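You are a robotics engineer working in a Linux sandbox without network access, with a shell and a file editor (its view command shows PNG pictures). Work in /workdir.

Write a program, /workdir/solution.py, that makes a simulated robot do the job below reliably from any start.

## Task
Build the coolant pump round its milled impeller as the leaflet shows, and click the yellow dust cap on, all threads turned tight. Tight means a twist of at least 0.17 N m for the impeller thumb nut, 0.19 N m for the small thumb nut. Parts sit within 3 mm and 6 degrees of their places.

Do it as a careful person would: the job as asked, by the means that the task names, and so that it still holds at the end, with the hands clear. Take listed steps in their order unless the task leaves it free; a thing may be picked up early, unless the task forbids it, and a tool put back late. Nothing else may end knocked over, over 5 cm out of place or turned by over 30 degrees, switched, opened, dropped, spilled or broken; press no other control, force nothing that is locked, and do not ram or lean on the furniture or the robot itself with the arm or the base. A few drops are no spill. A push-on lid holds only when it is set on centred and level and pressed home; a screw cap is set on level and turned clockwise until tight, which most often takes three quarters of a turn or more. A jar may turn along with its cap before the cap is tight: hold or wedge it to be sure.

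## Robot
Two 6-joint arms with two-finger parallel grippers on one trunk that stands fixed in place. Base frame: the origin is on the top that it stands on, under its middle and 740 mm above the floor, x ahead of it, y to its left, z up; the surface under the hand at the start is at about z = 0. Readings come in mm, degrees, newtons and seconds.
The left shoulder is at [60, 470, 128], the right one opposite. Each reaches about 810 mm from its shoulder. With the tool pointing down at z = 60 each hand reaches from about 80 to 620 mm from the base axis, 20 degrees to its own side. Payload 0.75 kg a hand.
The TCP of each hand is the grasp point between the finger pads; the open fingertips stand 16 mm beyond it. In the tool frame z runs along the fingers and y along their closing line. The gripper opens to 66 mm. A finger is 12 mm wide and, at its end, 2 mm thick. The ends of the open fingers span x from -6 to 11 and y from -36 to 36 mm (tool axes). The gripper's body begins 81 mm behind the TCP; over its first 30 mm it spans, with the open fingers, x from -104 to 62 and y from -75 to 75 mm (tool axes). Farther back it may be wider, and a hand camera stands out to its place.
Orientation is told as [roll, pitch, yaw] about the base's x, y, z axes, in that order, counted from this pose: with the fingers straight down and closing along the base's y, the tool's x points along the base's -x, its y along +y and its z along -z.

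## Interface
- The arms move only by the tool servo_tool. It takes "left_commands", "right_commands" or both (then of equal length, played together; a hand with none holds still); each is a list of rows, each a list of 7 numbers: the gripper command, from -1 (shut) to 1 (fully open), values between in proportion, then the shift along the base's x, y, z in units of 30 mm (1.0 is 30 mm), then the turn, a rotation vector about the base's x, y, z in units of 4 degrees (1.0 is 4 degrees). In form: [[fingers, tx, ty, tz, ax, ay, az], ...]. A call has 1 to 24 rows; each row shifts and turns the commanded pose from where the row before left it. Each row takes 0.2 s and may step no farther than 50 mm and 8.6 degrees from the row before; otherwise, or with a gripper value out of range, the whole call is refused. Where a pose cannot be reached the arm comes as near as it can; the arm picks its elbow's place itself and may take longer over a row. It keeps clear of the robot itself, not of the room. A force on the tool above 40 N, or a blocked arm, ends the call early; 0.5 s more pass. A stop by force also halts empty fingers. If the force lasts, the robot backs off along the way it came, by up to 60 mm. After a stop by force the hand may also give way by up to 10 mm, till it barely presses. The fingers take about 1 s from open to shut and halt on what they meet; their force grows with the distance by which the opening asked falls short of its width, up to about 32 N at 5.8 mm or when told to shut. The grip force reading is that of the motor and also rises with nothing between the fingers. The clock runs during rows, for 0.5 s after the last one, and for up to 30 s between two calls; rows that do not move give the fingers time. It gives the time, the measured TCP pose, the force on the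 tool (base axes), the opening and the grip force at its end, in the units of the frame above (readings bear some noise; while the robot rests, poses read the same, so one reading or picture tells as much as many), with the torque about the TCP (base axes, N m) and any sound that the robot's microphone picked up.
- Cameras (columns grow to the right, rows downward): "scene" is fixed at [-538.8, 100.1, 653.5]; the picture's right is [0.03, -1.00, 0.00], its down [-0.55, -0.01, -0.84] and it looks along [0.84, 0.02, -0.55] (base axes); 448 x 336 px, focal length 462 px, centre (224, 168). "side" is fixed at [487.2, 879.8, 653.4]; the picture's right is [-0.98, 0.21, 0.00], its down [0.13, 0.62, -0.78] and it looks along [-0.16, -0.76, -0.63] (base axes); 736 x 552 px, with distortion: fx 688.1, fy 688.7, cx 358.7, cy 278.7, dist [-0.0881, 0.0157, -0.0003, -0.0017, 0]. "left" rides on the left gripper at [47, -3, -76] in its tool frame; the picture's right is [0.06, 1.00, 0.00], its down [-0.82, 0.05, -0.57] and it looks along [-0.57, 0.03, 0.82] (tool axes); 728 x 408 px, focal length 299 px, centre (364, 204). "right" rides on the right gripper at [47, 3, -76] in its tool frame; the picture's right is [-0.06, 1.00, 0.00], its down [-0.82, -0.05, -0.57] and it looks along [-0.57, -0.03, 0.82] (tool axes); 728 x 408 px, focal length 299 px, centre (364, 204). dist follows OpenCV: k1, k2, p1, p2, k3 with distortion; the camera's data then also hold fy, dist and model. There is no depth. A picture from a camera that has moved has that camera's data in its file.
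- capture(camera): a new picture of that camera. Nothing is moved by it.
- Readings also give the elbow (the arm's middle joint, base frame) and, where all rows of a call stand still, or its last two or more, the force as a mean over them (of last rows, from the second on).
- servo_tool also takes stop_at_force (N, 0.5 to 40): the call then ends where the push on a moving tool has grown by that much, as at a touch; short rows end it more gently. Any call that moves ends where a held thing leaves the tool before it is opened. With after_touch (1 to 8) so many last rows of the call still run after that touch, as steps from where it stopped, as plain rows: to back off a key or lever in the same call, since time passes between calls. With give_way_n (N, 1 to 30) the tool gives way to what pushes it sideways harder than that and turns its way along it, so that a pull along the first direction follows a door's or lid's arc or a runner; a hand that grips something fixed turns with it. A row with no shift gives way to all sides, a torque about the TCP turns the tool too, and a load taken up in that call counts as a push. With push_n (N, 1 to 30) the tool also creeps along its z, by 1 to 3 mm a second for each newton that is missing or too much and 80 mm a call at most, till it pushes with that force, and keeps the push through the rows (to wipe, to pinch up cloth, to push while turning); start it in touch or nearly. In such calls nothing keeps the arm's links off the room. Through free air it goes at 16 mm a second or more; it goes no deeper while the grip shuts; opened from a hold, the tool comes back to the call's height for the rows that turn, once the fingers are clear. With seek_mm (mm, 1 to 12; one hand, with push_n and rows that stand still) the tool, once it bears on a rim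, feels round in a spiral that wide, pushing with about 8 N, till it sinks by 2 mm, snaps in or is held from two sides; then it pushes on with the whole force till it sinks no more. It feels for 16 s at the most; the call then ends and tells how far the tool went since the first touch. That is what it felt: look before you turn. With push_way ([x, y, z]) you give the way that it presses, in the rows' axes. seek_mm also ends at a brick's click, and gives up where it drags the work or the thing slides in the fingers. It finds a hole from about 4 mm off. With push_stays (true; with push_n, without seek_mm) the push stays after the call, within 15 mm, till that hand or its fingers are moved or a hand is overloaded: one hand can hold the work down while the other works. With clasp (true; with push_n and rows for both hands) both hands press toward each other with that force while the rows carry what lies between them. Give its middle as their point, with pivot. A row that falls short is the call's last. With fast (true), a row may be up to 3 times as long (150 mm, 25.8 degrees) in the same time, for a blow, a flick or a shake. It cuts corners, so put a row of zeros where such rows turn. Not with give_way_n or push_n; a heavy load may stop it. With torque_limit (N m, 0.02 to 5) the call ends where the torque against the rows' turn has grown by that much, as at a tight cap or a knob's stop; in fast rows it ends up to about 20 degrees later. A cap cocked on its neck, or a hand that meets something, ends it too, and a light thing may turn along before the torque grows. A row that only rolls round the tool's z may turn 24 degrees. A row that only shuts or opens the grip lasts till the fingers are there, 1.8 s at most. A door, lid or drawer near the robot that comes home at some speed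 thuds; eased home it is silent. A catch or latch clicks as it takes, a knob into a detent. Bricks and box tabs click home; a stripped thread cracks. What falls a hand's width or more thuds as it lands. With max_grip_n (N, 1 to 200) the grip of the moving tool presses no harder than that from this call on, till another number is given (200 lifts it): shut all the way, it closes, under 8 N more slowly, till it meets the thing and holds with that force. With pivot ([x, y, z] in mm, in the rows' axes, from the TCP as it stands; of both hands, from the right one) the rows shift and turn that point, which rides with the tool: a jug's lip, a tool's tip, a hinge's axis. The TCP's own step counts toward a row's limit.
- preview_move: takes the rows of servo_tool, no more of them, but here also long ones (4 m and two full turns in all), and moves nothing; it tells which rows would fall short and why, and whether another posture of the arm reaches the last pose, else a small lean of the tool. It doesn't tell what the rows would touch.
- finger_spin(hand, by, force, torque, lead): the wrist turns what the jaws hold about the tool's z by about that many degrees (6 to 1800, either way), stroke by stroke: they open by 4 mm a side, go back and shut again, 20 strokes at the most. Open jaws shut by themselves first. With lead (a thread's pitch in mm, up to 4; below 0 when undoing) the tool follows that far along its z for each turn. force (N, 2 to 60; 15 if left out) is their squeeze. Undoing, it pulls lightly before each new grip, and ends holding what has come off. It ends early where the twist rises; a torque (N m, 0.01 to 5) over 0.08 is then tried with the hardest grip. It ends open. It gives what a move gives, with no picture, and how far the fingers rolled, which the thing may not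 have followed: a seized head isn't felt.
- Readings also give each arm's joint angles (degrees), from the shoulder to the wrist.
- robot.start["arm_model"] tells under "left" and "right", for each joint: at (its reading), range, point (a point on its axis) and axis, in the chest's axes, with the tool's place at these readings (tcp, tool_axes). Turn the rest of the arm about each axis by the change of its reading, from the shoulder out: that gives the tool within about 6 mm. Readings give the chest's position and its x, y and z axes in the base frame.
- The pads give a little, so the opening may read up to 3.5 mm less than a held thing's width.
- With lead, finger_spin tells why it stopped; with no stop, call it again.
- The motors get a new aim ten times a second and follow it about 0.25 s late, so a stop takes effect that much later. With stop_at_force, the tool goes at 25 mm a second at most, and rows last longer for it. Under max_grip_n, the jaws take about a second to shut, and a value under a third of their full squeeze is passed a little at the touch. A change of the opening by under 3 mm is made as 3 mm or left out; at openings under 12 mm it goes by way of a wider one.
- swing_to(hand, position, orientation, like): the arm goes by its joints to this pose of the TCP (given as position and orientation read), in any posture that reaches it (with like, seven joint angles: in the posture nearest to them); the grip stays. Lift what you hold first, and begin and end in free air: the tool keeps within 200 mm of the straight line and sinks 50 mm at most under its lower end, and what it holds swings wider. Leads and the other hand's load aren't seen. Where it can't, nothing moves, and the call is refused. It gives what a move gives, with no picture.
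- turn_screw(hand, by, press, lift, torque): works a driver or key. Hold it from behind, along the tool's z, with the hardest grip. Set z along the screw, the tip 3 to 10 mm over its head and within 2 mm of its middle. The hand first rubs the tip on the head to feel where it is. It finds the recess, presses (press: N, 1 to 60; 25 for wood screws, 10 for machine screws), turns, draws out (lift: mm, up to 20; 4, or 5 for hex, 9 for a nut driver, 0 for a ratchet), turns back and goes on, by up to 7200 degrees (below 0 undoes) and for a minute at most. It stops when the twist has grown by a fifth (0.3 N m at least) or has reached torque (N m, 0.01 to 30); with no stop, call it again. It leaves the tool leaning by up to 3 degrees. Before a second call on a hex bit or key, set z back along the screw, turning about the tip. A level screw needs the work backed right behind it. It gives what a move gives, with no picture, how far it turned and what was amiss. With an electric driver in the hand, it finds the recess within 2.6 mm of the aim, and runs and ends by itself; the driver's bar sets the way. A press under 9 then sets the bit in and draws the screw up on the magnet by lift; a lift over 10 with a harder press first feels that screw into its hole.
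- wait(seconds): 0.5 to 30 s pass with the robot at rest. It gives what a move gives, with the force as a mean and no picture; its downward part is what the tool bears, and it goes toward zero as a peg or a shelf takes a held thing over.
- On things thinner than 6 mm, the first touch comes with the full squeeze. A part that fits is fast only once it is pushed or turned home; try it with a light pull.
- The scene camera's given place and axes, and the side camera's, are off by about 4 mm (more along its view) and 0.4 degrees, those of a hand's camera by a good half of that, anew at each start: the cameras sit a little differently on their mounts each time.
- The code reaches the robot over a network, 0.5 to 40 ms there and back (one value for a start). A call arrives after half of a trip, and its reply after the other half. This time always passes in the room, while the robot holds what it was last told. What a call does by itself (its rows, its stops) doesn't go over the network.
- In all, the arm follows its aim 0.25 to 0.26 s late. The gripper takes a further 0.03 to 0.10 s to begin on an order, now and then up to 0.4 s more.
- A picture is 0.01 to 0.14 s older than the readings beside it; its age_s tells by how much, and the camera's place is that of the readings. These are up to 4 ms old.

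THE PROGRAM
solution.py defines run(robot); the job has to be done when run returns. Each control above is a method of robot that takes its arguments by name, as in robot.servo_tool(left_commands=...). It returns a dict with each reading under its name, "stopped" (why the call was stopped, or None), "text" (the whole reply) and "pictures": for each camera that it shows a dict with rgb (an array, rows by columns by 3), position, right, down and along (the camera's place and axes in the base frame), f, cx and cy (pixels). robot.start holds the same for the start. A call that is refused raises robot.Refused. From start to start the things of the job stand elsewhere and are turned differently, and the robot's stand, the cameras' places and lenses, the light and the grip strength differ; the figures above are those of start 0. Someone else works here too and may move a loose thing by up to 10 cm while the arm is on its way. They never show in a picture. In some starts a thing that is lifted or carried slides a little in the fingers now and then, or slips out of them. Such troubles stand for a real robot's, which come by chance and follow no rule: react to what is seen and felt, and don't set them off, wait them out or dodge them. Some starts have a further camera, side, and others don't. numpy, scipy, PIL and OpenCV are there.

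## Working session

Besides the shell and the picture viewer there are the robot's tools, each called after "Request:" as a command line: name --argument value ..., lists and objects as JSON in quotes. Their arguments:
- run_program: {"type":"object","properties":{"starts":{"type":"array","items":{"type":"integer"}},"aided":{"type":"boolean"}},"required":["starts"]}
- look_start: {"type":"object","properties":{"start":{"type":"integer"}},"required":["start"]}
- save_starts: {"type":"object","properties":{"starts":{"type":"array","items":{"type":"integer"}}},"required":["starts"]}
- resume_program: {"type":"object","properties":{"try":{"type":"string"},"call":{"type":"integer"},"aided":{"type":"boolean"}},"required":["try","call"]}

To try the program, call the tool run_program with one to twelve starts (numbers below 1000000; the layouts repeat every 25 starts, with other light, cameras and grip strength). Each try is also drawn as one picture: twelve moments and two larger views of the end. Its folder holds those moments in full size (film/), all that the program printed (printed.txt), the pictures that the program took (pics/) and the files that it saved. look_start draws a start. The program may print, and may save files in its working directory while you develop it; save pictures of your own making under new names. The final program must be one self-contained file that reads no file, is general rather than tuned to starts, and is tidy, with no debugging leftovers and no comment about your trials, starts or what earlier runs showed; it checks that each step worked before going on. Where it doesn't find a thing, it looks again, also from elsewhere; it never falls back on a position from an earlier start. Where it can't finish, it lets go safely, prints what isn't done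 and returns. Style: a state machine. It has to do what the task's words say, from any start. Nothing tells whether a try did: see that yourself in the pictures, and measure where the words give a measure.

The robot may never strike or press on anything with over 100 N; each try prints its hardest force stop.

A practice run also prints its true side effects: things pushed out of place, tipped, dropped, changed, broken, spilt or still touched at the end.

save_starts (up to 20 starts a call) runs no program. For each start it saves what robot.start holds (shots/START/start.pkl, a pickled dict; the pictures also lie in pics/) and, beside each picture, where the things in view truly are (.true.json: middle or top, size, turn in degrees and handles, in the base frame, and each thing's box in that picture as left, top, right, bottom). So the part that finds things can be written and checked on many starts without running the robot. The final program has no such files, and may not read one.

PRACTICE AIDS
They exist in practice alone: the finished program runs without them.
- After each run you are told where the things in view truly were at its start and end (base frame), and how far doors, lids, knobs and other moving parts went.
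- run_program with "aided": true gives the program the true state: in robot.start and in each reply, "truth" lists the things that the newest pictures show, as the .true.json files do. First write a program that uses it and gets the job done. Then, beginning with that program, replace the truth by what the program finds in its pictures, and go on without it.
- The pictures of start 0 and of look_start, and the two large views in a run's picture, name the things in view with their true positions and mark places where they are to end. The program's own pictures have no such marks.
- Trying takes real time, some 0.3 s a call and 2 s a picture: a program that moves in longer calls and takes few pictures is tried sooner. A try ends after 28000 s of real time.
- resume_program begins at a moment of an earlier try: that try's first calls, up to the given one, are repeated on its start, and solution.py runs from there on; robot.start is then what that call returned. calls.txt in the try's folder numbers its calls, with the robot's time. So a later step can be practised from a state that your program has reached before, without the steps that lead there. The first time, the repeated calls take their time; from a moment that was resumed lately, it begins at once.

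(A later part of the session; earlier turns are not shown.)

```bash
cd /workdir; cat src/d_vision.py src/f_sight.py
```

```text
# -------------------------------------------------------------------- vision

class Picture:
    """One camera picture, with the means to fit shapes to it. Poses here are in the camera's frame."""

    BINS = 8

    def __init__(self, data):
        self.rgb = np.ascontiguousarray(data["rgb"][:, :, :3], np.uint8)
        self.height, self.width = self.rgb.shape[:2]
        self.focal = np.array([data["f"], data.get("fy", data["f"])])
        self.centre = np.array([data["cx"], data["cy"]]) - 0.5
        if data.get("dist") is not None:
            K = np.diag([*self.focal, 1.0])
            K[:2, 2] = self.centre
            self.rgb = cv2.undistort(self.rgb, K, np.array(data["dist"], float))
        axes = np.array([data["right"], data["down"], data["along"]], float).T
        self.camera = pose(data["position"], Rotation.from_matrix(axes).as_matrix())
        self.doubt = (5, 0.5, 0.5)      # how far the table's height and its two tilts may differ as seen from there
        self.free = np.ones((self.height, self.width), np.uint8)
        lab = cv2.cvtColor(self.rgb.astype(np.float32) / 255, cv2.COLOR_RGB2Lab)
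        self.tone = np.dstack([cv2.GaussianBlur(lab[:, :, 0], (0, 0), 0.5),
                               1.5 * cv2.GaussianBlur(lab[:, :, 1:], (0, 0), 0.8)])
        self._edge_maps = self._colours = None

    def project(self, points):
        return points[..., :2] / np.maximum(points[..., 2:], 1.0) * self.focal + self.centre

    def ray(self, pixel):
        return np.r_[(np.asarray(pixel, float) - self.centre) / self.focal, 1.0]

    def on_plane(self, pixel, z):
        """Where the ray of a pixel meets the level plane at height z."""
        ray = self.camera[:3, :3] @ self.ray(pixel)
        return self.camera[:3, 3] + ray * (z - self.camera[2, 3]) / min(ray[2], -1e-3)

    def scale_at(self, points):
        """Pixels a mm at points of the room."""
        return self.focal[0] / np.maximum(carry(inverse(self.camera), points)[..., 2], 60)

    def shows(self, pixels, border=2):
        u, v = np.round(pixels).astype(int).T
        inside = (u >= border) & (v >= border) & (u < self.width - border) & (v < self.height - border)
        return inside & (self.free[np.clip(v, 0, self.height - 1), np.clip(u, 0, self.width - 1)] > 0)

    @staticmethod
    def sample(image, pixels):
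        pixels = np.asarray(pixels, np.float32)
        return cv2.remap(image, pixels[..., 0], pixels[..., 1], cv2.INTER_LINEAR, borderMode=cv2.BORDER_REPLICATE)

    @property
    def colours(self):
        """Each pixel's colour by name, told from how it differs from the wooden table's."""
        if self._colours is None:
            logs = np.log(cv2.GaussianBlur(self.rgb.astype(np.float32), (0, 0), 0.7) + 12)
            tones = logs.mean(2), logs[..., 0] - logs[..., 1], logs[..., 2] - logs[..., 1]
            wood = (tones[0] > 4.1) & (abs(tones[1] - 0.26) < 0.19) & (abs(tones[2] + 0.32) < 0.24) & (self.free > 0)
            light, red, blue = (tone - np.median(tone[wood] if wood.any() else tone) for tone in tones)
            grey = (blue - red > 0.15) | (red < -0.085)
            self._colours = np.select(
                [(red < -0.2) & (blue > 0.42) | (red < -0.3) & (blue > 0.2), (red < -0.27) & (blue > -0.1), (blue < -0.13) & (red < 0.12),
                 grey & (light < -0.4) | (light < -1.0), grey], [BLUE, GREEN, YELLOW, BLACK, WHITE], TABLE).astype(np.uint8)
        return self._colours

    def colours_at(self, pixels):
        """The colours at those pixels that the picture shows."""
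        u, v = np.round(pixels[self.shows(pixels, 0)]).astype(int).T
        return self.colours[v, u]

    def visible_edges(self, shape, T, screens=(), clip=True):
        """Edge points of a shape that nothing hides: their numbers, places, pixels, normals and weights."""
        eye = inverse(T)[:3, 3]
        points, tangents, weights = shape.edges(eye)
        seen = carry(T, points)
        pixels = self.project(seen)
        keep = (weights > 0) & (seen[:, 2] > 15) & ~shape.hides(points, eye)
        if clip:
            keep &= self.shows(pixels)
        for other, U in screens:
            back = inverse(U)
            keep &= ~other.hides(carry(back, seen), back[:3, 3], margin=1.0)
        along = self.project(seen + 0.1 * tangents @ T[:3, :3].T) - pixels
        along /= np.maximum(norm(along, axis=1, keepdims=True), 1e-9)
        normals = np.c_[-along[:, 1], along[:, 0]]
        return np.flatnonzero(keep), points[keep], pixels[keep], normals[keep], weights[keep]

    def find_edges(self, pixels, normals, reach):
        """Along each normal, the offset, strength and brightness step of the likeliest edge."""
        steps = np.arange(-np.ceil(reach) - 1, np.ceil(reach) + 1.01, 0.5)
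        line = pixels[:, None] + normals[:, None] * steps[None, :, None]
        side = np.c_[normals[:, 1], -normals[:, 0]][:, None]
        profile = sum(self.sample(self.tone, line + k * side) for k in (-0.8, 0, 0.8)) / 3
        change = profile[:, 2:] - profile[:, :-2]
        slope = norm(change, axis=2)
        before, middle, after = slope[:, :-2], slope[:, 1:-1], slope[:, 2:]
        worth = middle * ((middle >= before) & (middle >= after)) * np.exp(-0.5 * (steps[2:-2] / reach) ** 2)
        rows, best = np.arange(len(pixels)), worth.argmax(1)
        before, middle, after = before[rows, best], middle[rows, best], after[rows, best]
        offset = steps[2:-2][best] + 0.25 * np.clip((after - before) / np.maximum(2 * middle - before - after, 1e-6), -1, 1)
        strength = np.where(worth[rows, best] > 0, middle, 0)
        return offset, strength, change[rows, best + 1, 0] / np.maximum(middle, 1e-6)

    def fit(self, shape, T, spread, reaches=(4, 2.5, 1.5, 1.5), screens=(), axes=np.eye(3)):
        """Moves a shape from T till its edges lie on the picture's.

        spread is how far it may lie from T: three shifts and three turns, in a frame where it has the given axes.
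        """
        change = block_diag(axes, axes, 1)
        stiffness = change.T @ np.diag(1 / np.r_[spread, 0.25] ** 2) @ change
        prior, glow, result = T, 0.0, Fit(T, 0.0, 0, stiffness[:6, :6])
        for reach in reaches:
            _, points, pixels, normals, weights = self.visible_edges(shape, T, screens)
            if len(points) < 8:
                return Fit(T, 0.0, 0, stiffness[:6, :6])
            offset, strength, brighter = self.find_edges(pixels, normals, reach)
            found = pixels + normals * offset[:, None]
            trust = weights * strength ** 2 / (strength ** 2 + 3.0 ** 2)
            for scale in (reach / 2, reach / 3, reach / 4):
                seen = carry(T, points)
                now = self.project(seen)
                miss = ((found - now) * normals).sum(1) + glow * brighter
                pull = np.c_[normals * self.focal, -((now - self.centre) * normals).sum(1)] / seen[:, 2:] @ T[:3, :3]
                J = np.c_[pull, np.cross(points, pull) * np.pi / 180, -brighter]
                w = trust / (1 + (miss / scale) ** 2) ** 2 / 0.5 ** 2
                H = J.T @ (J * w[:, None]) + stiffness
                step = np.linalg.solve(H, J.T @ (w * miss) - stiffness @ np.r_[step_between(prior, T), glow])
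                T, glow = nudge(T, step), glow + step[6]
            hit = trust * np.exp(-0.5 * (miss / 0.7) ** 2)
            result = Fit(T, hit.sum() / weights.sum(), weights.sum(), np.linalg.inv(np.linalg.inv(H)[:6, :6]))
        return result

    def edge_maps(self):
        """For each direction, how much of an edge runs that way at or near each pixel."""
        if self._edge_maps is None:
            gx, gy = (cv2.Sobel(self.tone, cv2.CV_32F, *d, scale=1 / 8) for d in ((1, 0), (0, 1)))
            xx, xy, yy = (gx * gx).sum(2), (gx * gy).sum(2), (gy * gy).sum(2)
            maps = []
            for a in np.arange(self.BINS) * np.pi / self.BINS:
                c, s = np.float32(np.cos(a)), np.float32(np.sin(a))
                across = np.maximum(c * c * xx + 2 * c * s * xy + s * s * yy, 0)
                clean = np.maximum(across - 3 * (xx + yy - across), 0)
                maps.append(cv2.GaussianBlur(clean / (clean + 3.0 ** 2), (0, 0), 1.0))
            maps = np.array(maps)
            self._edge_maps = np.where(self.free > 0, maps, np.float32(0.15))
        return self._edge_maps

    def slide(self, shape, T, reach, screens=()):
        """Slides a shape in its own x-y plane, by up to reach pixels, to where most edges agree."""
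        _, points, pixels, normals, weights = self.visible_edges(shape, T, screens, clip=False)
        if len(points) < 8:
            return 0.0, T
        maps = self.edge_maps()
        bins = np.round(np.arctan2(normals[:, 1], normals[:, 0]) / np.pi * self.BINS).astype(int) % self.BINS
        reach = int(reach)
        total = np.full((2 * reach + 1, 2 * reach + 1), 0.15 * weights.sum(), np.float32)
        for (u, v), k, weight in zip(np.round(pixels).astype(int) - reach, bins, weights):
            u0, v0, u1, v1 = max(u, 0), max(v, 0), min(u + 2 * reach + 1, self.width), min(v + 2 * reach + 1, self.height)
            if u1 > u0 and v1 > v0:
                total[v0 - v:v1 - v, u0 - u:u1 - u] += weight * (maps[k, v0:v1, u0:u1] - 0.15)
        dv, du = np.unravel_index(total.argmax(), total.shape)
        inside = self.shows(pixels, 0)
        middle = carry(T, points[inside].mean(0) if inside.any() else points.mean(0))
        ray = self.ray(self.project(middle) + (du - reach, dv - reach))
        facing = ray @ T[:3, 2]
        if facing * (middle @ T[:3, 2]) <= 1e-3:
            return 0.0, T
        return float(total.max() / weights.sum()), shifted(T, ray * (middle @ T[:3, 2]) / facing - middle)

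    def search(self, shape, T, spread, reach, turns=(0,), screens=(), tries=3):
        """The best fit of a shape that lies up to reach pixels from T, turned by one of turns."""
        starts = sorted((self.slide(shape, T @ pose(axes=rot_z(turn)), reach, screens) for turn in turns),
                        key=lambda start: -start[0])
        return max((self.fit(shape, U, spread, screens=screens) for _, U in starts[:tries]), key=lambda f: f.worth)


class Fit:
    """A fitted pose, the share and the number of edge points that bear it out, and its sureness."""

    def __init__(self, T, share, count, information):
        self.T, self.share, self.count, self.information = T, share, count, information
        self.worth = share * count / (count + 15)


# --------------------------------------------------------------------- sight

LEAFLET, LEAFLET_LEAN = leaflet_shape(), pose(axes=rot([-30, 0, 0]))


class Thing:
    """A part at a pose, with how like it it looked and at how many pixels a mm."""

    def __init__(self, kind, T, likeness=1.0, scale=1.0, in_holder=False):
        self.kind, self.T, self.likeness, self.scale, self.in_holder = kind, T, likeness, scale, in_holder

    @property
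    def worth(self):
        return self.likeness * min(self.scale, 1.5) ** 0.5

    def overlaps(self, other):
        small, large = sorted((self.kind.radius, other.kind.radius))
        return norm(self.T[:2, 3] - other.T[:2, 3]) < 0.6 * large + 0.4 * small + 5 / min(self.scale, other.scale)


def hidden(points, eye, screens, margin=3):
    result = np.zeros(len(points), bool)
    for shape, T in screens:
        result |= shape.hides(carry(inverse(T), points), carry(inverse(T), eye), margin)
    return result


def find_leaflet(pictures):
    """Where the leaflet's board stands: there, its outline has paper inside and none outside."""
    x, y, turn = np.meshgrid(np.arange(250, 800, 12), np.arange(-450, 450, 12), np.arange(-170, -9, 4), indexing="ij")
    places = np.c_[x.ravel(), y.ravel(), turn.ravel()].astype(np.float32)
    for fine in (False, True):
        score = sum(leaflet_score(picture, places, 8 if fine else 16) for picture in pictures)
        best = places[score.argmax()]
        places = best + np.array(list(itertools.product(range(-15, 16, 3), range(-15, 16, 3), range(-4, 5))), np.float32)
    return pose([*best[:2], 0], rot_z(best[2])), score.max()


def leaflet_score(picture, places, margin):
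    paper = (picture.colours == WHITE) * np.clip(picture.tone[..., 0] / np.percentile(picture.tone[..., 0], 95), 0, 1) ** 2
    known = ((picture.colours != BLACK) & (picture.free > 0)).astype(np.float32)
    image = cv2.copyMakeBorder(np.dstack([paper * known, known]).astype(np.float32), 1, 1, 1, 1, cv2.BORDER_CONSTANT)
    points = LEAFLET.points[::1 if margin < 10 else 2]
    inward = np.cross(LEAFLET.tangents, [0, -1, 0])[::1 if margin < 10 else 2] * margin
    back, score = inverse(picture.camera).astype(np.float32), np.zeros(len(places), np.float32)
    c, s = np.cos(np.radians(places[:, 2])), np.sin(np.radians(places[:, 2]))

    def read(point):
        x, y, z = carry(LEAFLET_LEAN, point).astype(np.float32)
        seen = np.c_[places[:, 0] + c * x - s * y, places[:, 1] + s * x + c * y, 0 * c + z] @ back[:3, :3].T + back[:3, 3]
        u, v = np.clip(picture.project(seen) + 1.5, 0, [picture.width + 1, picture.height + 1]).astype(int).T
        return image[v, u].T

    for point, step in zip(points, inward):
        (inside, inside_known), (outside, outside_known) = read(point + step), read(point - step)
        score += (inside - outside) * inside_known * outside_known + 0.3 * (inside - 0.5 * inside_known)
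    return score / len(points)


def patches(picture):
    """Middles, sizes and colours of the patches that stand out from the table."""
    for colours in ([WHITE, BLACK, YELLOW, GREEN, BLUE], [WHITE, GREEN], [WHITE], [BLACK], [YELLOW], [BLUE]):
        mask = np.isin(picture.colours, colours).astype(np.uint8) & picture.free
        mask = cv2.morphologyEx(cv2.morphologyEx(mask, cv2.MORPH_CLOSE, np.ones((3, 3))), cv2.MORPH_OPEN, np.ones((3, 3)))
        count, labels, stats, middles = cv2.connectedComponentsWithStats(mask)
        for i in range(1, count):
            left, top, width, height, area = stats[i]
            if area >= 25:
                window = np.s_[top:top + height, left:left + width]
                yield middles[i], area, np.bincount(picture.colours[window][labels[window] == i], minlength=6) / area


def silhouette(picture, kind, T):
    """The colours within a part's outline and just round it, and the share of the part that is in view."""
    eye = carry(inverse(T), picture.camera[:3, 3])
    shadow = -eye[:2] * kind.height / max(eye[2] - kind.height, 20)
    side = np.linspace(-1, 1, 28) * (1.35 * kind.radius + 0.6 * norm(shadow) + 3)
    ground = np.array([(x + shadow[0] / 2, y + shadow[1] / 2, -0.01) for x in side for y in side])
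    inside = kind.shape.hides(ground, eye, margin=0)
    fringe = ~kind.shape.hides(ground, eye, margin=2) & kind.shape.hides(ground, eye, margin=4 + kind.radius / 6)
    pixels = picture.project(carry(inverse(picture.camera) @ T, ground))
    within = picture.colours_at(pixels[inside])
    return within, picture.colours_at(pixels[fringe]), len(within) / max(inside.sum(), 1)


def likeness(picture, kind, fit):
    """How much a fitted part looks the part, from 0 to 1."""
    within, around, shown = silhouette(picture, kind, picture.camera @ fit.T)
    if shown < 0.55 or len(around) < 4:
        return 0.0
    if kind.upright is PIN:     # it mirrors the table
        return fit.share * (around == TABLE).mean()
    coloured = np.isin(within, kind.colours).mean() ** 0.5 * (1 - np.isin(around, kind.colours).mean())
    favour = np.interp(tilt_of(kind.lie), (0, 120, 180), (1, 1.1, 1.3))     # upside down, a part still has its upright outline
    return fit.share * coloured * shown ** 0.3 * favour


def sight(picture, kind, place, reach, turns=None):
    """The best fit of a kind of part that stands on the table within reach mm of a pose."""
    T = inverse(picture.camera) @ place
    scale = picture.scale_at(place[:3, 3])
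    fit = picture.search(kind.shape, T, (20, 20, *picture.doubt, 10 if kind.period else 0.1), 2 + reach * scale,
                         turns or range(0, kind.period or 1, 6), tries=6 if kind.period == 360 else 3)
    return Thing(kind, level(picture.camera @ fit.T), likeness(picture, kind, fit), scale)


def sightings(picture, kinds, screens, expected=()):
    """The parts of these kinds that a picture shows, the likeliest first."""
    eye, tried = picture.camera[:3, 3], []
    found = [sight(picture, thing.kind, shifted(thing.T, -UP * thing.T[2, 3]), 12) for thing in expected]
    for middle, area, shares in patches(picture):
        for kind in kinds:
            place = picture.on_plane(middle, kind.height / 2)
            scale = picture.scale_at(place)
            size = area / scale ** 2 / kind.radius ** 2
            if GREEN in kind.colours:
                fits = shares[GREEN] > 0.01 and shares[WHITE] > 0.2 and 0.1 < size < 4
            else:
                fits = shares[kind.colours].sum() > 0.4 and (0.15 if kind.upright is PIN else 0.4) < size < 7.5 - min(kind.radius, 45) / 9
            if (fits and scale * kind.radius > 3.5 and eye[2] > 0.55 * norm(place[:2] - eye[:2]) and norm(place[:2]) < 800
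                    and not any(other is kind and norm(place - spot) < 0.3 * kind.radius for other, spot in tried)
                    and not hidden([place], eye, screens)[0]):
                tried.append((kind, place))
                found.append(sight(picture, kind, pose(place * [1, 1, 0]), kind.radius * (0.5 + 0.5 * (GREEN in kind.colours))))
    chosen = []
    for thing in sorted(found, key=lambda thing: -thing.likeness - thing.kind.radius / 300):
        bulky = [(other.kind.shape, other.T) for other in chosen if other.kind.radius > 2 * thing.kind.radius]
        if (thing.likeness > 0.33 and not any(thing.overlaps(other) for other in chosen)
                and not hidden([thing.T[:3, 3] + UP * thing.kind.height / 2], eye, bulky)[0]):
            chosen.append(thing)
    return chosen


def fit_in_hand(picture, load, held, mount, screens):
    """The fit of a load that was last seen at pose held of the tool. Unless the picture speaks against it, it has hardly moved."""
    shape, back, usual = load.kind.shape, inverse(mount), np.array([1.0, 0.6, 3.5, 1.5, 4, 4 if load.kind.period else 0.5])

    def merit(fit):
        slip = step_between(pose(TIP), mount @ fit.T @ inverse(held) @ pose(TIP))
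        return fit.worth - 0.02 * ((slip / usual)[:5] ** 2).sum()

    best = picture.fit(shape, back @ held, (0.5, 0.4, 0.5, 0.6, 1, 0.6), (2, 1.5, 1.5), screens, held[:3, :3])
    mark = max(merit(best) + 0.05, 0.25)
    for slip in np.random.default_rng(0).normal(size=(300, 6)) * usual:
        if best.share > 0.9 * load.likeness:
            break
        start = nudge(pose(TIP), slip) @ pose(-TIP) @ held
        fit = picture.fit(shape, back @ start, (2, 1, 2, 2, 5, 3), (7, 4, 2.5, 1.5, 1.5), screens, start[:3, :3])
        if merit(fit) > mark:
            best, mark = fit, merit(fit)
    return best


def pins_in(picture, holder, likely):
    """The pins that stand in a holder. Where the picture cannot tell, they are taken to be there if that is likely."""
    back, pins = inverse(picture.camera), []
    for x in POCKETS:
        T = holder.T @ pose([x, 0, POCKET_FLOOR])
        fit = picture.fit(PIN.shape, back @ T, (0.6, 0.6, 0.2, 2, 2, 0.1), (2.5, 1.5, 1.5), [(HOLDER.shape, back @ holder.T)])
        note(f"  pin share {fit.share:.2f} n {fit.count:.0f} scale {holder.scale:.2f}", level=2)  #dbg
        if likely and (fit.count < 10 or holder.scale < 1.1):
            pins.append(Thing(PIN, T, 0.3, holder.scale, True))
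        elif fit.share > 0.45:
            pins.append(Thing(PIN, picture.camera @ fit.T, fit.share, holder.scale, True))
    return pins


def stray_pin(picture, holder):
    """A list with the pin, if any, that has dropped on its holder: standing, lying, or leaning in a pocket's mouth."""
    picture, T, (lying, leaning) = copy.copy(picture), inverse(picture.camera) @ holder.T, PIN.fallen
    picture.free, picture._edge_maps, fits = picture.free.copy(), None, []
    mouths = [[polar(4.8, angle, 20) + (x, 0, 0) for angle in range(0, 360, 20)] for x in POCKETS]
    for outline in (rectangle(45, 18, 0), rectangle(45, 18, 20), *mouths):
        cv2.polylines(picture.free, [np.round(picture.project(carry(T, outline))).astype(np.int32)], True, 0, 3)
    for x, y in itertools.product(range(-40, 41, 8), range(-12, 13, 8)):
        fits.append((PIN, picture.search(PIN.shape, T @ pose([x, y, 20]), (5, 5, 0.3, 0.3, 0.3, 0.1), 6 * holder.scale)))
    for x in POCKETS:
        fits.append((lying, picture.search(lying.shape, T @ pose([x, 0, 20]), (20, 20, 0.3, 0.3, 0.3, 10),
                                           22 * holder.scale, range(0, 180, 8))))
        fits += [(leaning, picture.fit(leaning.shape, T @ pose(polar(8.5, turn, 14.5) + (x, 0, 0), rot_z(turn)),
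                                       (0.5, 0.5, 1, 3, 3, 8), screens=[(HOLDER.shape, T)])) for turn in range(0, 360, 15)]
    kind, fit = max(fits, key=lambda choice: choice[1].worth)
    note(f"  stray pin {tilt_of(kind.lie):.0f} share {fit.share:.2f} n {fit.count:.0f}", step_between(T, fit.T), level=1)  #dbg
    return [Thing(kind, picture.camera @ fit.T, fit.share, holder.scale, True)] * int(fit.worth > 0.3)
```

```bash
cd /workdir; cat src/g_room.py src/h_plan.py
```

```text
# ---------------------------------------------------------------------- room

def solid(cylinders=(), boxes=()):
    shape = Shape()
    shape.cylinders, shape.boxes = list(cylinders), list(boxes)
    return shape


class Room:
    """What stands where, and ways for the arms that keep clear of it."""

    CELL = 15
    CELLS = np.stack(np.meshgrid(np.arange(-330, 751, CELL), np.arange(-690, 751, CELL), [0.0], indexing="ij"), -1)[:, :, 0]

    def __init__(self, arms):
        self.things, self.pins_left = [], len(POCKETS)
        self.lost = {}                                          # where a kind of part was dropped, so that it may lie any way up
        self.mirages = []                                       # what seemed to be there from afar, but was not
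        self.pedestal = Thing(Kind("pedestal", pedestal_shape(), [GREEN, WHITE, BLUE], 100, PLATE, 360), None)
        self.bare = np.zeros(self.CELLS.shape[:2], bool)        # where the table's top has been seen
        self.searched = np.zeros_like(self.bare)                # what has been seen well since a search began
        mast, feet = pose([0, 0, 70], rot([0, -18.4, 0])), [pose(arm.linkage.shoulder * [1, 1, 0]) for arm in arms]
        self.fixtures = [(solid([(0, 0, 45, 0, 0, 40), (0, 0, 32, 0, 40, 95)]), pose()), (solid([(0, 0, 22, 0, 0, 600)]), mast)]
        self.fixtures += [(solid([(0, 0, 105, 0, 0, 20), (0, 0, 80, 0, 20, 150), (-135, 0, 50, 0, 0, 50)]), T) for T in feet]
        self.berth = [(solid([(0, 0, 32, 0, 0, 600)]), mast)]   # about what the robot keeps free round itself
        self.berth += [(solid([(0, 0, 116, 0, 0, 92)], [(-100, 0, 0, 95, 66, 0, 97)]), T) for T in feet]
        self.dice = np.random.default_rng(0)

    def add_leaflet(self, T):
        """Enters the leaflet's board, its foot, and the wall behind it."""
        self.fixtures += [(solid(boxes=[(0, 0, 0, 218, 8, 0, 312)]), T @ LEAFLET_LEAN),
                          (solid(boxes=[(0, 100, 0, 215, 100, 0, 3), (0, 830, 0, 1200, 600, 0, 1200)]), T)]

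    def screens(self):
        return self.fixtures + [(self.pedestal.kind.shape, self.pedestal.T)] * (self.pedestal.T is not None)

    def hiding(self, picture):
        """What may hide a part that is being handled, in a camera's frame."""
        holders = [thing for thing in self.things if thing.kind is HOLDER]
        return [(thing.kind.shape, inverse(picture.camera) @ thing.T) for thing in [self.pedestal, *holders]]

    def forget(self, thing):
        self.things = [other for other in self.things if other is not thing]

    def lose(self, kind, place):
        self.lost[kind] = place
        self.pins_left += kind is PIN

    def in_view(self, picture, points, least_scale):
        """Which points a picture shows, steeply and large enough."""
        eye, scale = picture.camera[:3, 3], picture.scale_at(points)
        seen = carry(inverse(picture.camera), points)
        shown = (seen[:, 2] > 60) & (scale > least_scale) & (eye[2] > 0.6 * norm(points[:, :2] - eye[:2], axis=1))
        shown[shown] = picture.shows(picture.project(seen[shown]), 8)
        shown[shown] = ~hidden(points[shown], eye, self.screens(), 10)
        return shown

    def observe(self, picture):
        """Takes in the loose parts that a picture shows, and forgets those that it shows to be gone. Returns the former."""
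        cells = self.CELLS.reshape(-1, 3)
        shown = self.in_view(picture, cells, 0.3)
        colours = picture.colours_at(picture.project(carry(inverse(picture.camera), cells[shown])))
        self.bare.reshape(-1)[np.flatnonzero(shown)[colours == TABLE]] = True
        self.searched.reshape(-1)[shown & (picture.scale_at(cells) > 0.7)] = True
        expected = [thing for thing in self.things if not thing.in_holder
                    and self.in_view(picture, thing.T[None, :3, 3], min(0.8 * thing.scale, 1.0))[0]]
        for thing in expected:
            within = silhouette(picture, thing.kind, thing.T)[0]
            if thing.kind.upright is not PIN and len(within) and (within == TABLE).mean() > 0.9:
                self.forget(thing)
        kinds = [*LOOSE, *(fallen for kind in self.lost for fallen in kind.fallen[:1 if kind is PIN else None])]
        seen = [new for new in sightings(picture, kinds, self.screens(), expected)
                if not any(new.kind is old.kind and new.overlaps(old) and new.scale < 1.3 * old.scale for old in self.mirages)]
        for new in list(seen):
            rivals = [thing for thing in self.things if not thing.in_holder and thing.overlaps(new)]
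            better = new.scale > 1.2 and new.likeness > 0.5 or all(new.worth > 0.8 * thing.worth for thing in rivals)
            if better:
                self.things = [thing for thing in self.things if thing not in rivals] + [new]
            if new.kind is HOLDER and new.likeness > 0.45 and (better or not any(thing.in_holder for thing in self.things)):
                pins = pins_in(picture, new, self.pins_left > 0)
                if PIN in self.lost and new.scale > 1.1 and all(pin.likeness < 0.45 for pin in pins):
                    pins = stray_pin(picture, new) or pins
                self.things = [thing for thing in self.things if not thing.in_holder] + pins
                self.pins_left *= bool(pins)
                seen += pins
        note_sightings(picture, seen)  #dbg
        return [thing for thing in seen if thing in self.things]

    def gap(self, middles, radii, but=()):
        """For each set of balls, how near it comes to anything."""
        least = np.full(len(middles), 100.0)
        low, high = middles.min((0, 1)) - 200, middles.max((0, 1)) + 200
        near = [(thing.kind.shape, thing.T) for thing in self.things
                if thing not in but and (thing.T[:3, 3] > low).all() and (thing.T[:3, 3] < high).all()]
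        for shape, T in self.screens() + near:
            least = np.minimum(least, (shape.gap(carry(inverse(T), middles)) - radii).min(1))
        for shape, T in self.berth:
            gap = (shape.gap(carry(inverse(T), middles)) - radii).min(1)
            least = np.minimum(least, np.maximum(gap, gap / 5))
        return least

    def clearance(self, arm, angles, width, but=(), load=True):
        middles, radii = arm.balls(angles, width, load)
        return np.minimum(self.gap(middles, radii, but), (middles[..., 2] - radii)[:, radii > 15].min(1) + 5)

    def routes(self, arm, goal):
        """Ways to the angles goal, the short, high and clear ones first. At a tight end, they begin with a sidestep."""
        def raised(angles, height, radius):
            T = arm.linkage.forward(angles)
            T[2, 3] = max(T[2, 3], height)
            wrist = T[:3, 3] - arm.linkage.hand * T[:3, 2] - arm.linkage.shoulder
            now = norm(wrist[:2])
            wanted = min(max(now, 190), radius, np.sqrt(max(575 ** 2 - wrist[2] ** 2, 1e4)))
            return arm.linkage.solve(shifted(T, np.r_[wrist[:2] * (wanted / now - 1), 0]))

        def sidestep(angles, gap):
            if gap > 45 and self.dice.random() < 0.7:
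                return angles
            T, (x, y, z, turn) = arm.linkage.forward(angles), self.dice.uniform([-70, -70, 0, -60], [70, 70, 60, 60])
            aside = arm.linkage.solve(pose(T[:3, 3] + (x, y, z), rot_z(turn) @ T[:3, :3]))
            return aside if arm.allows(aside) and abs(aside[5] - angles[5]) < 120 else angles

        def gaps(path):
            middles, radii = arm.balls(path, arm.width if arm.load else max(arm.width, arm.opening))
            return np.minimum(self.gap(middles, radii), (middles[..., 2] - radii).min(1) - 40)

        def way(first, last, height, radius):
            between = [raised(first, height, 600), raised(first, height, radius), raised(last, height, radius), raised(last, height, 600)]
            path = arm.sweep([first, *between * bool(height or radius < 600), last, goal])
            steps, free = np.arange(len(path)), gaps(path)
            wanted = np.minimum(45, np.minimum(ends[0] + 8 * steps, ends[1] + 8 * steps[::-1]))
            return len(path) + 4 * max((wanted - free).max(), 0), free.min(), path

        ends, shapes = gaps([arm.angles, goal]), list(itertools.product((0, 140, 200, 260, 330), (600, 400, 300, 200)))
        ways = sorted((way(arm.angles, goal, *shape) for shape in shapes), key=lambda w: w[0])
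        note(f"  route gap {ways[0][1]:.0f} ends", ends, level=0 if ways[0][1] < min(*ends, 25) - 3 else 3)  #dbg
        yield from (path for _, least, path in ways[:3] if least > min(*ends, 25) - 3)
        ways += [way(sidestep(arm.angles, ends[0]), sidestep(goal, ends[1]), *shape) for shape in shapes * 12]
        note("  detours", [(round(w[0]), round(w[1])) for w in sorted(ways, key=lambda w: w[0])[:4]])  #dbg
        yield from (path for _, _, path in sorted(ways, key=lambda w: w[0])[:10])
# ------------------------------------------------------------------ planning

class Step:
    """A part and its seat on the pedestal.

    entry is how far above the seat it first meets what guides it, and rest where it comes to lie by a push
    of that many newtons. A nut is turned down from there.
    """

    def __init__(self, kind, place, entry, turns=range(0, 360, 15), push=7, rest=0, pitch=0):
        self.kind, self.entry, self.push, self.rest, self.pitch = kind, entry, push, rest, pitch
        self.seats = [pose(place, rot_z(turn)) for turn in turns]


STEPS = [Step(SEAL, (0, 0, 40), SHAFT_TOP - 40, push=13),
         Step(SPACER, (0, 0, 49), SHAFT_TOP - 49),
         *(Step(PIN, polar(HOLE_CIRCLE, angle, 26), 14) for angle in HOLES),
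         Step(IMPELLER, (0, 0, 58), SHAFT_TOP - 58, range(30, 390, 60)),
         Step(IMPELLER_NUT, (0, 0, 89), SHAFT_TOP - 89, push=6, rest=7, pitch=1.25),
         Step(CASING, (0, 0, 40), STUD_TOP - 40, [0]),
         Step(COVER, (0, 0, 80), STUD_TOP - 80, [0, 120, 240]),
         *(Step(NUT, polar(STUD_CIRCLE, angle, 88), STUD_TOP - 88, push=6, rest=6, pitch=1) for angle in STUDS),
         Step(CAP, (0, 0, 108), 10, push=18)]

NEVER = 1e3     # the cost of what cannot be done


def tip_for(kind):
    """The point of the tool that is set on a part's axis or wall; nuts turn about the tool's own axis."""
    return TIP * [0, 1, 1] if kind in (NUT, IMPELLER_NUT) else TIP


def opening_for(kind):
    return min(kind.width + 21, Arm.OPEN)


def let_go_at(kind):
    """How wide the fingers open on the pedestal; inside the casing there is little room."""
    return kind.width + (5 if kind is CASING else 8)


def lift_off(T):
    """From a grasp, the tool goes straight up till the part is free, and then back along its axis."""
    return shifted(T, 24 * UP), shifted(T, 24 * UP) @ pose(-30 * UP)


def grasps(kind):
    """Tool poses in the part's frame, and how far each leans from the part's axis."""
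    if kind is not kind.upright:
        return fallen_grasps(kind)
    if kind is CASING:
        spots = [(polar(34, angle), angle + turn) for angle in range(0, 360, 60) for turn in (90, -90)]
    else:
        spots = [(np.zeros(3), turn) for turn in range(0, 360, 60 if kind is IMPELLER else 15)]
    leans, corner = ((0, -8, 8, -16), 0) if kind is CASING else ((0, -8, 8, -16, 16, -24, 24, -30), 1 / 13)
    poses = [pose(spot + UP * (kind.grip_z + abs(lean) * corner), rot_z(turn) @ DOWN @ rot([0, lean, 0])) @ pose(-tip_for(kind))
             for lean in leans for spot, turn in spots]
    return np.array(poses), np.repeat(np.abs(leans), len(spots))


def fallen_grasps(kind):
    """Like grasps, for a fallen part: across its round wall, with the tool leaning toward its top."""
    poses, leans = [], []
    middle = carry(kind.lie, UP * max(np.mean(kind.upright.shape.cylinders[0][4:]), kind.grip_z))
    for lean in (0, 10, 20, 30, 40):
        T = pose(middle, DOWN @ rot([0, lean, 0])) @ pose(4 * UP - TIP)
        T = shifted(T, UP * max(0.7 - carry(T, TIP - (5, 0, 0))[2], 0))
        for turn in range(0, 360, kind.period or 15):
            poses.append(pose(axes=rot_z(turn)) @ T)
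            leans.append(abs(tilt_of(kind.lie) - lean))
    return np.array(poses), np.array(leans)


def ways_down(kind, held):
    """Poses in which a load may be put on the table, with their costs: upright, about to stand up, or on its side."""
    hinge = held[1, :3] * [1, 1, 0] / norm(held[1, :2])
    tilts = [(tilt, abs(tilt)) for tilt in range(-kind.totter, kind.totter + 1, 10)]
    tilts += [(tilt + 180, cost) for tilt, cost in tilts] if kind.reversible else []
    for tilt, cost in tilts + [(90, 100), (-90, 100)] * bool(kind.fallen):
        axes = rot(hinge * tilt)
        if -70 < np.degrees(np.arctan2(*(held[:3, :3] @ axes[2])[::2] * (1, -1))) < 50:
            yield pose(-UP * (kind.rim @ axes[2]).min(), axes), cost


def distinct(poses):
    """The numbers of the poses that differ, and for each pose which of them it is."""
    _, first, back = np.unique(np.round(poses.reshape(-1, 16) + 1e-4, 2), axis=0, return_index=True, return_inverse=True)
    return first, back.ravel()


class Planner:
    """Chooses arms, grasps and places by their cost: for little room, a stretched elbow and a twisted wrist."""

    def __init__(self, arms, room):
        self.arms, self.room, self.banned = arms, room, []

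    def costs(self, arm, poses, lifts, width, elbow, but=(), twist=0):
        """The cost of each tool pose, reached from the given offsets, with an elbow bent that far at least."""
        first, back = distinct(poses)
        ways = np.repeat(poses[first][:, None], lifts.shape[-2], 1)
        ways[..., :3, 3] += lifts[first] if lifts.ndim == 3 else lifts
        angles = arm.angles_for(ways)
        bend = angles[..., 2].min(1)
        possible = arm.allows(angles).all(1) & (bend > elbow)
        cost = np.full(len(ways), NEVER)
        if possible.any():
            room = self.room.clearance(arm, angles[possible].reshape(-1, 6), width, but, load=False)
            room = room.reshape(-1, ways.shape[1]).min(1)
            at = angles[possible, 0]
            cost[possible] = (np.interp(room, (-3, -2.9, 0, 4, 15), (NEVER, 20, 8, 3, 0)) + np.maximum(60 - bend[possible], 0) ** 2 / 25
                              + np.abs(at[:, 5] - twist) / 50 + np.maximum(np.abs(at[:, 5]) - 140, 0) / 3 + np.abs(at[:, 3]) / 10)
        for other, T in self.banned:
            if other is arm:
                cost[norm((ways[:, 0] - T)[:, :3] * [40, 40, 40, 1], axis=(1, 2)) < 12] = NEVER
        return cost[back]

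    def edges_in_view(self, arm, kind, grips, poses):
        """How much of the pedestal the camera sees past a part, for each grip of it and each pose of the tool."""
        picture, pedestal = arm.mounted(copy.copy(arm.view), kind.width), self.room.pedestal
        return np.array([picture.visible_edges(pedestal.kind.shape, inverse(T @ arm.mount) @ pedestal.T,
                                               [(kind.shape, inverse(grip @ arm.mount))])[4].sum()
                         for grip, T in zip(grips, poses)])

    def seat_costs(self, arm, step, grips, elbow=44):
        """For each pose of the tool in the part's frame, the cost of setting the part on each of its seats."""
        poses = (self.room.pedestal.T @ np.array(step.seats) @ grips[:, None]).reshape(-1, 4, 4)
        lifts = np.outer((0, 12, step.entry + 30), UP)
        cost = self.costs(arm, poses, lifts, let_go_at(step.kind), elbow, twist=-60 * (step.pitch > 0))
        able = np.flatnonzero(cost < NEVER)
        if len(able):
            first, back = distinct(poses[able])
            edges = self.edges_in_view(arm, step.kind, grips[able[first] // len(step.seats)],
                                       pose(UP * (step.entry + 5)) @ poses[able[first]])
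            cost[able] += np.interp(edges, (10, 20, 35), (25, 6, 0))[back]
        return cost.reshape(len(grips), -1)

    def overview(self, arm, T):
        """A pose near T from which an arm sees much of the pedestal past its load."""
        sight_line = (T @ arm.mount)[:3, 2] * [1, 1, 0]
        poses = [shifted(T, UP * up - sight_line / norm(sight_line) * back) for back in (0, 30, 60, 90) for up in (0, 30)]
        poses = [T] + [arm.pose_at(angles) for angles in self.in_the_clear(arm, poses[1:], 10)]
        edges = self.edges_in_view(arm, arm.load.kind, [inverse(arm.held)] * len(poses), poses)
        note("  overview", edges, level=1)  #dbg
        return poses[np.minimum(edges, 40).argmax()]

    def plan(self, thing, step, present=None):
        """The arm and the grasp for a thing, and whether they bring it to its seat or only to a better place."""
        kind, best = thing.kind, (NEVER, None)
        grips, leans = grasps(kind)
        but = [other for other in self.room.things if other is thing or thing.in_holder and other.kind is HOLDER]
        for arm in self.arms:
            poses = thing.T @ grips
            lifts = -poses[:, None, :3, 2] * np.array([0, 15, kind.deep + 40])[:, None]
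            fetch = self.costs(arm, poses, lifts, opening_for(kind), 38, but) + (leans / 8) ** 2
            if arm is present:
                fetch += np.minimum(norm(poses[:, :3, :3] - arm.pose[:3, :3], axis=(1, 2)) * 8, 2.5) - 4
            direct = fetch + self.seat_costs(arm, step, inverse(kind.lie) @ grips).min(1) + NEVER * (leans > 30 * (not step.pitch))
            for cost, straight in ((direct, True), (fetch + (60 if kind is PIN else 30), False)):
                if cost.min() < best[0] and cost.min() < NEVER / 2:
                    best = cost.min(), (arm, grips[cost.argmin()], straight)
        return best

    def resting_place(self, arm, step):
        """A free pose on the table for an arm's load, from where an upright hand can take it to its seat."""
        room, kind = self.room, step.kind
        grips, leans = grasps(kind)
        builder = min(self.arms, key=lambda other: self.seat_costs(other, step, grips[leans == 0]).min())
        free = cv2.distanceTransform(room.bare.astype(np.uint8), cv2.DIST_L2, 5) * room.CELL - kind.radius
        cells, free = room.CELLS[free > 10], free[free > 10]
        free = np.minimum(free + 15, room.gap(cells[:, None] + UP * 15, np.array([kind.radius])))
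        cost = np.interp(free, (15, 30, 55), (NEVER, 8, 0)) + norm(cells[:, :2] - room.pedestal.T[:2, 3], axis=1) / 100
        for other in (arm, builder):
            cost += np.interp(norm(cells[:, :2] - other.linkage.shoulder[:2], axis=1), (150, 230, 500, 580, 640), (50, 0, 0, 12, 50))
        best, lifts = (NEVER, None), np.outer((0, 20, 60), UP)
        for i, (way, tilt_cost) in itertools.product(np.argsort(cost)[:12], ways_down(kind, arm.held)):
            places = np.array([pose(cells[i], rot_z(turn)) @ way for turn in range(0, 360, 15)])
            total = cost[i] + tilt_cost + self.costs(arm, places @ inverse(arm.held), lifts, kind.width + 16, 38)
            total += self.costs(builder, pose(cells[i]) @ grips[leans == 0], lifts, opening_for(kind), 42).min()
            best = min(best, (total.min(), places[total.argmin()]), key=lambda choice: choice[0])
        return best[1]

    def in_the_clear(self, arm, poses, least=40):
        """The angles of those poses that an arm can take with room to spare."""
        angles = arm.angles_for(np.array(poses))
        angles = angles[arm.allows(angles) & (angles[:, 2] > 38)]
        return angles[self.room.clearance(arm, angles, arm.OPEN) > least] if len(angles) else angles

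    def hover(self, arm, thing, T):
        """Angles from which the camera sees all of a thing that is to be gripped at pose T."""
        kind = thing.kind
        wide, back = (45 if kind.upright is PIN else kind.radius), kind.deep + 45
        poses = [T @ pose([side * wide, 0, -back - far * wide]) for side, far in ((0.5, 0.8), (0, 0.8), (0.5, 0), (0, 0))]
        return [*self.in_the_clear(arm, poses, 15), arm.angles_for(poses[-1])][0]

    def round_shoulder(self, arm, radius, angle, height, twist=0):
        """An upright tool pose; the angle counts from straight ahead toward the other arm."""
        angle *= -np.sign(arm.linkage.shoulder[1])
        return pose(arm.linkage.shoulder * [1, 1, 0] + polar(radius, angle, height), rot_z(angle + twist) @ DOWN)

    def parking(self, arm):
        poses = [self.round_shoulder(arm, radius, angle, 250) for radius in (210, 170) for angle in (45, 65, 85, 105)]
        return [*self.in_the_clear(arm, poses), arm.angles_for(poses[-1])][0]

    def pedestal_views(self, arm):
        """Angles from which an arm's camera sees the pedestal, from different sides."""
        middle = self.room.pedestal.T[:3, 3]
        way = bearing(middle - arm.linkage.shoulder)
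        middle = middle - polar(max(norm((middle - arm.linkage.shoulder)[:2]) - 510, 0), way)
        return self.in_the_clear(arm, [pose(middle - polar(60, way + turn) + UP * height, rot_z(way + turn) @ DOWN)
                                       for turn, height in ((0, 185), (70, 185), (-70, 185), (-35, 230), (35, 230), (0, 260))], 25)

    def lookout(self, hints):
        """The arm and the angles from which most is seen of what has not been searched, above all near the hints."""
        cells = self.room.CELLS[::2, ::2][~self.room.searched[::2, ::2]]
        cells = cells[self.room.gap(cells[:, None] + UP, np.zeros(1)) > 5]
        interest = sum(weight * np.exp(-(norm(cells[:, :2] - place[:2], axis=1) / spread) ** 2) for place, spread, weight in hints)
        best = (0.5, None, None)
        for arm in self.arms:
            picture = copy.copy(arm.view)
            poses = [self.round_shoulder(arm, radius, angle, 230, twist) for radius in (220, 340, 460)
                     for angle in range(-25, 140, 20) for twist in range(-150, 151, 60)]
            for angles in self.in_the_clear(arm, poses):
                picture.camera = arm.pose_at(angles) @ arm.mount
                gain = interest[self.room.in_view(picture, cells, 0.75)].sum() / (1 + np.abs(angles - arm.angles).max() / 400)
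                best = max(best, (gain, arm, angles), key=lambda choice: choice[0])
        return best[1:]
```

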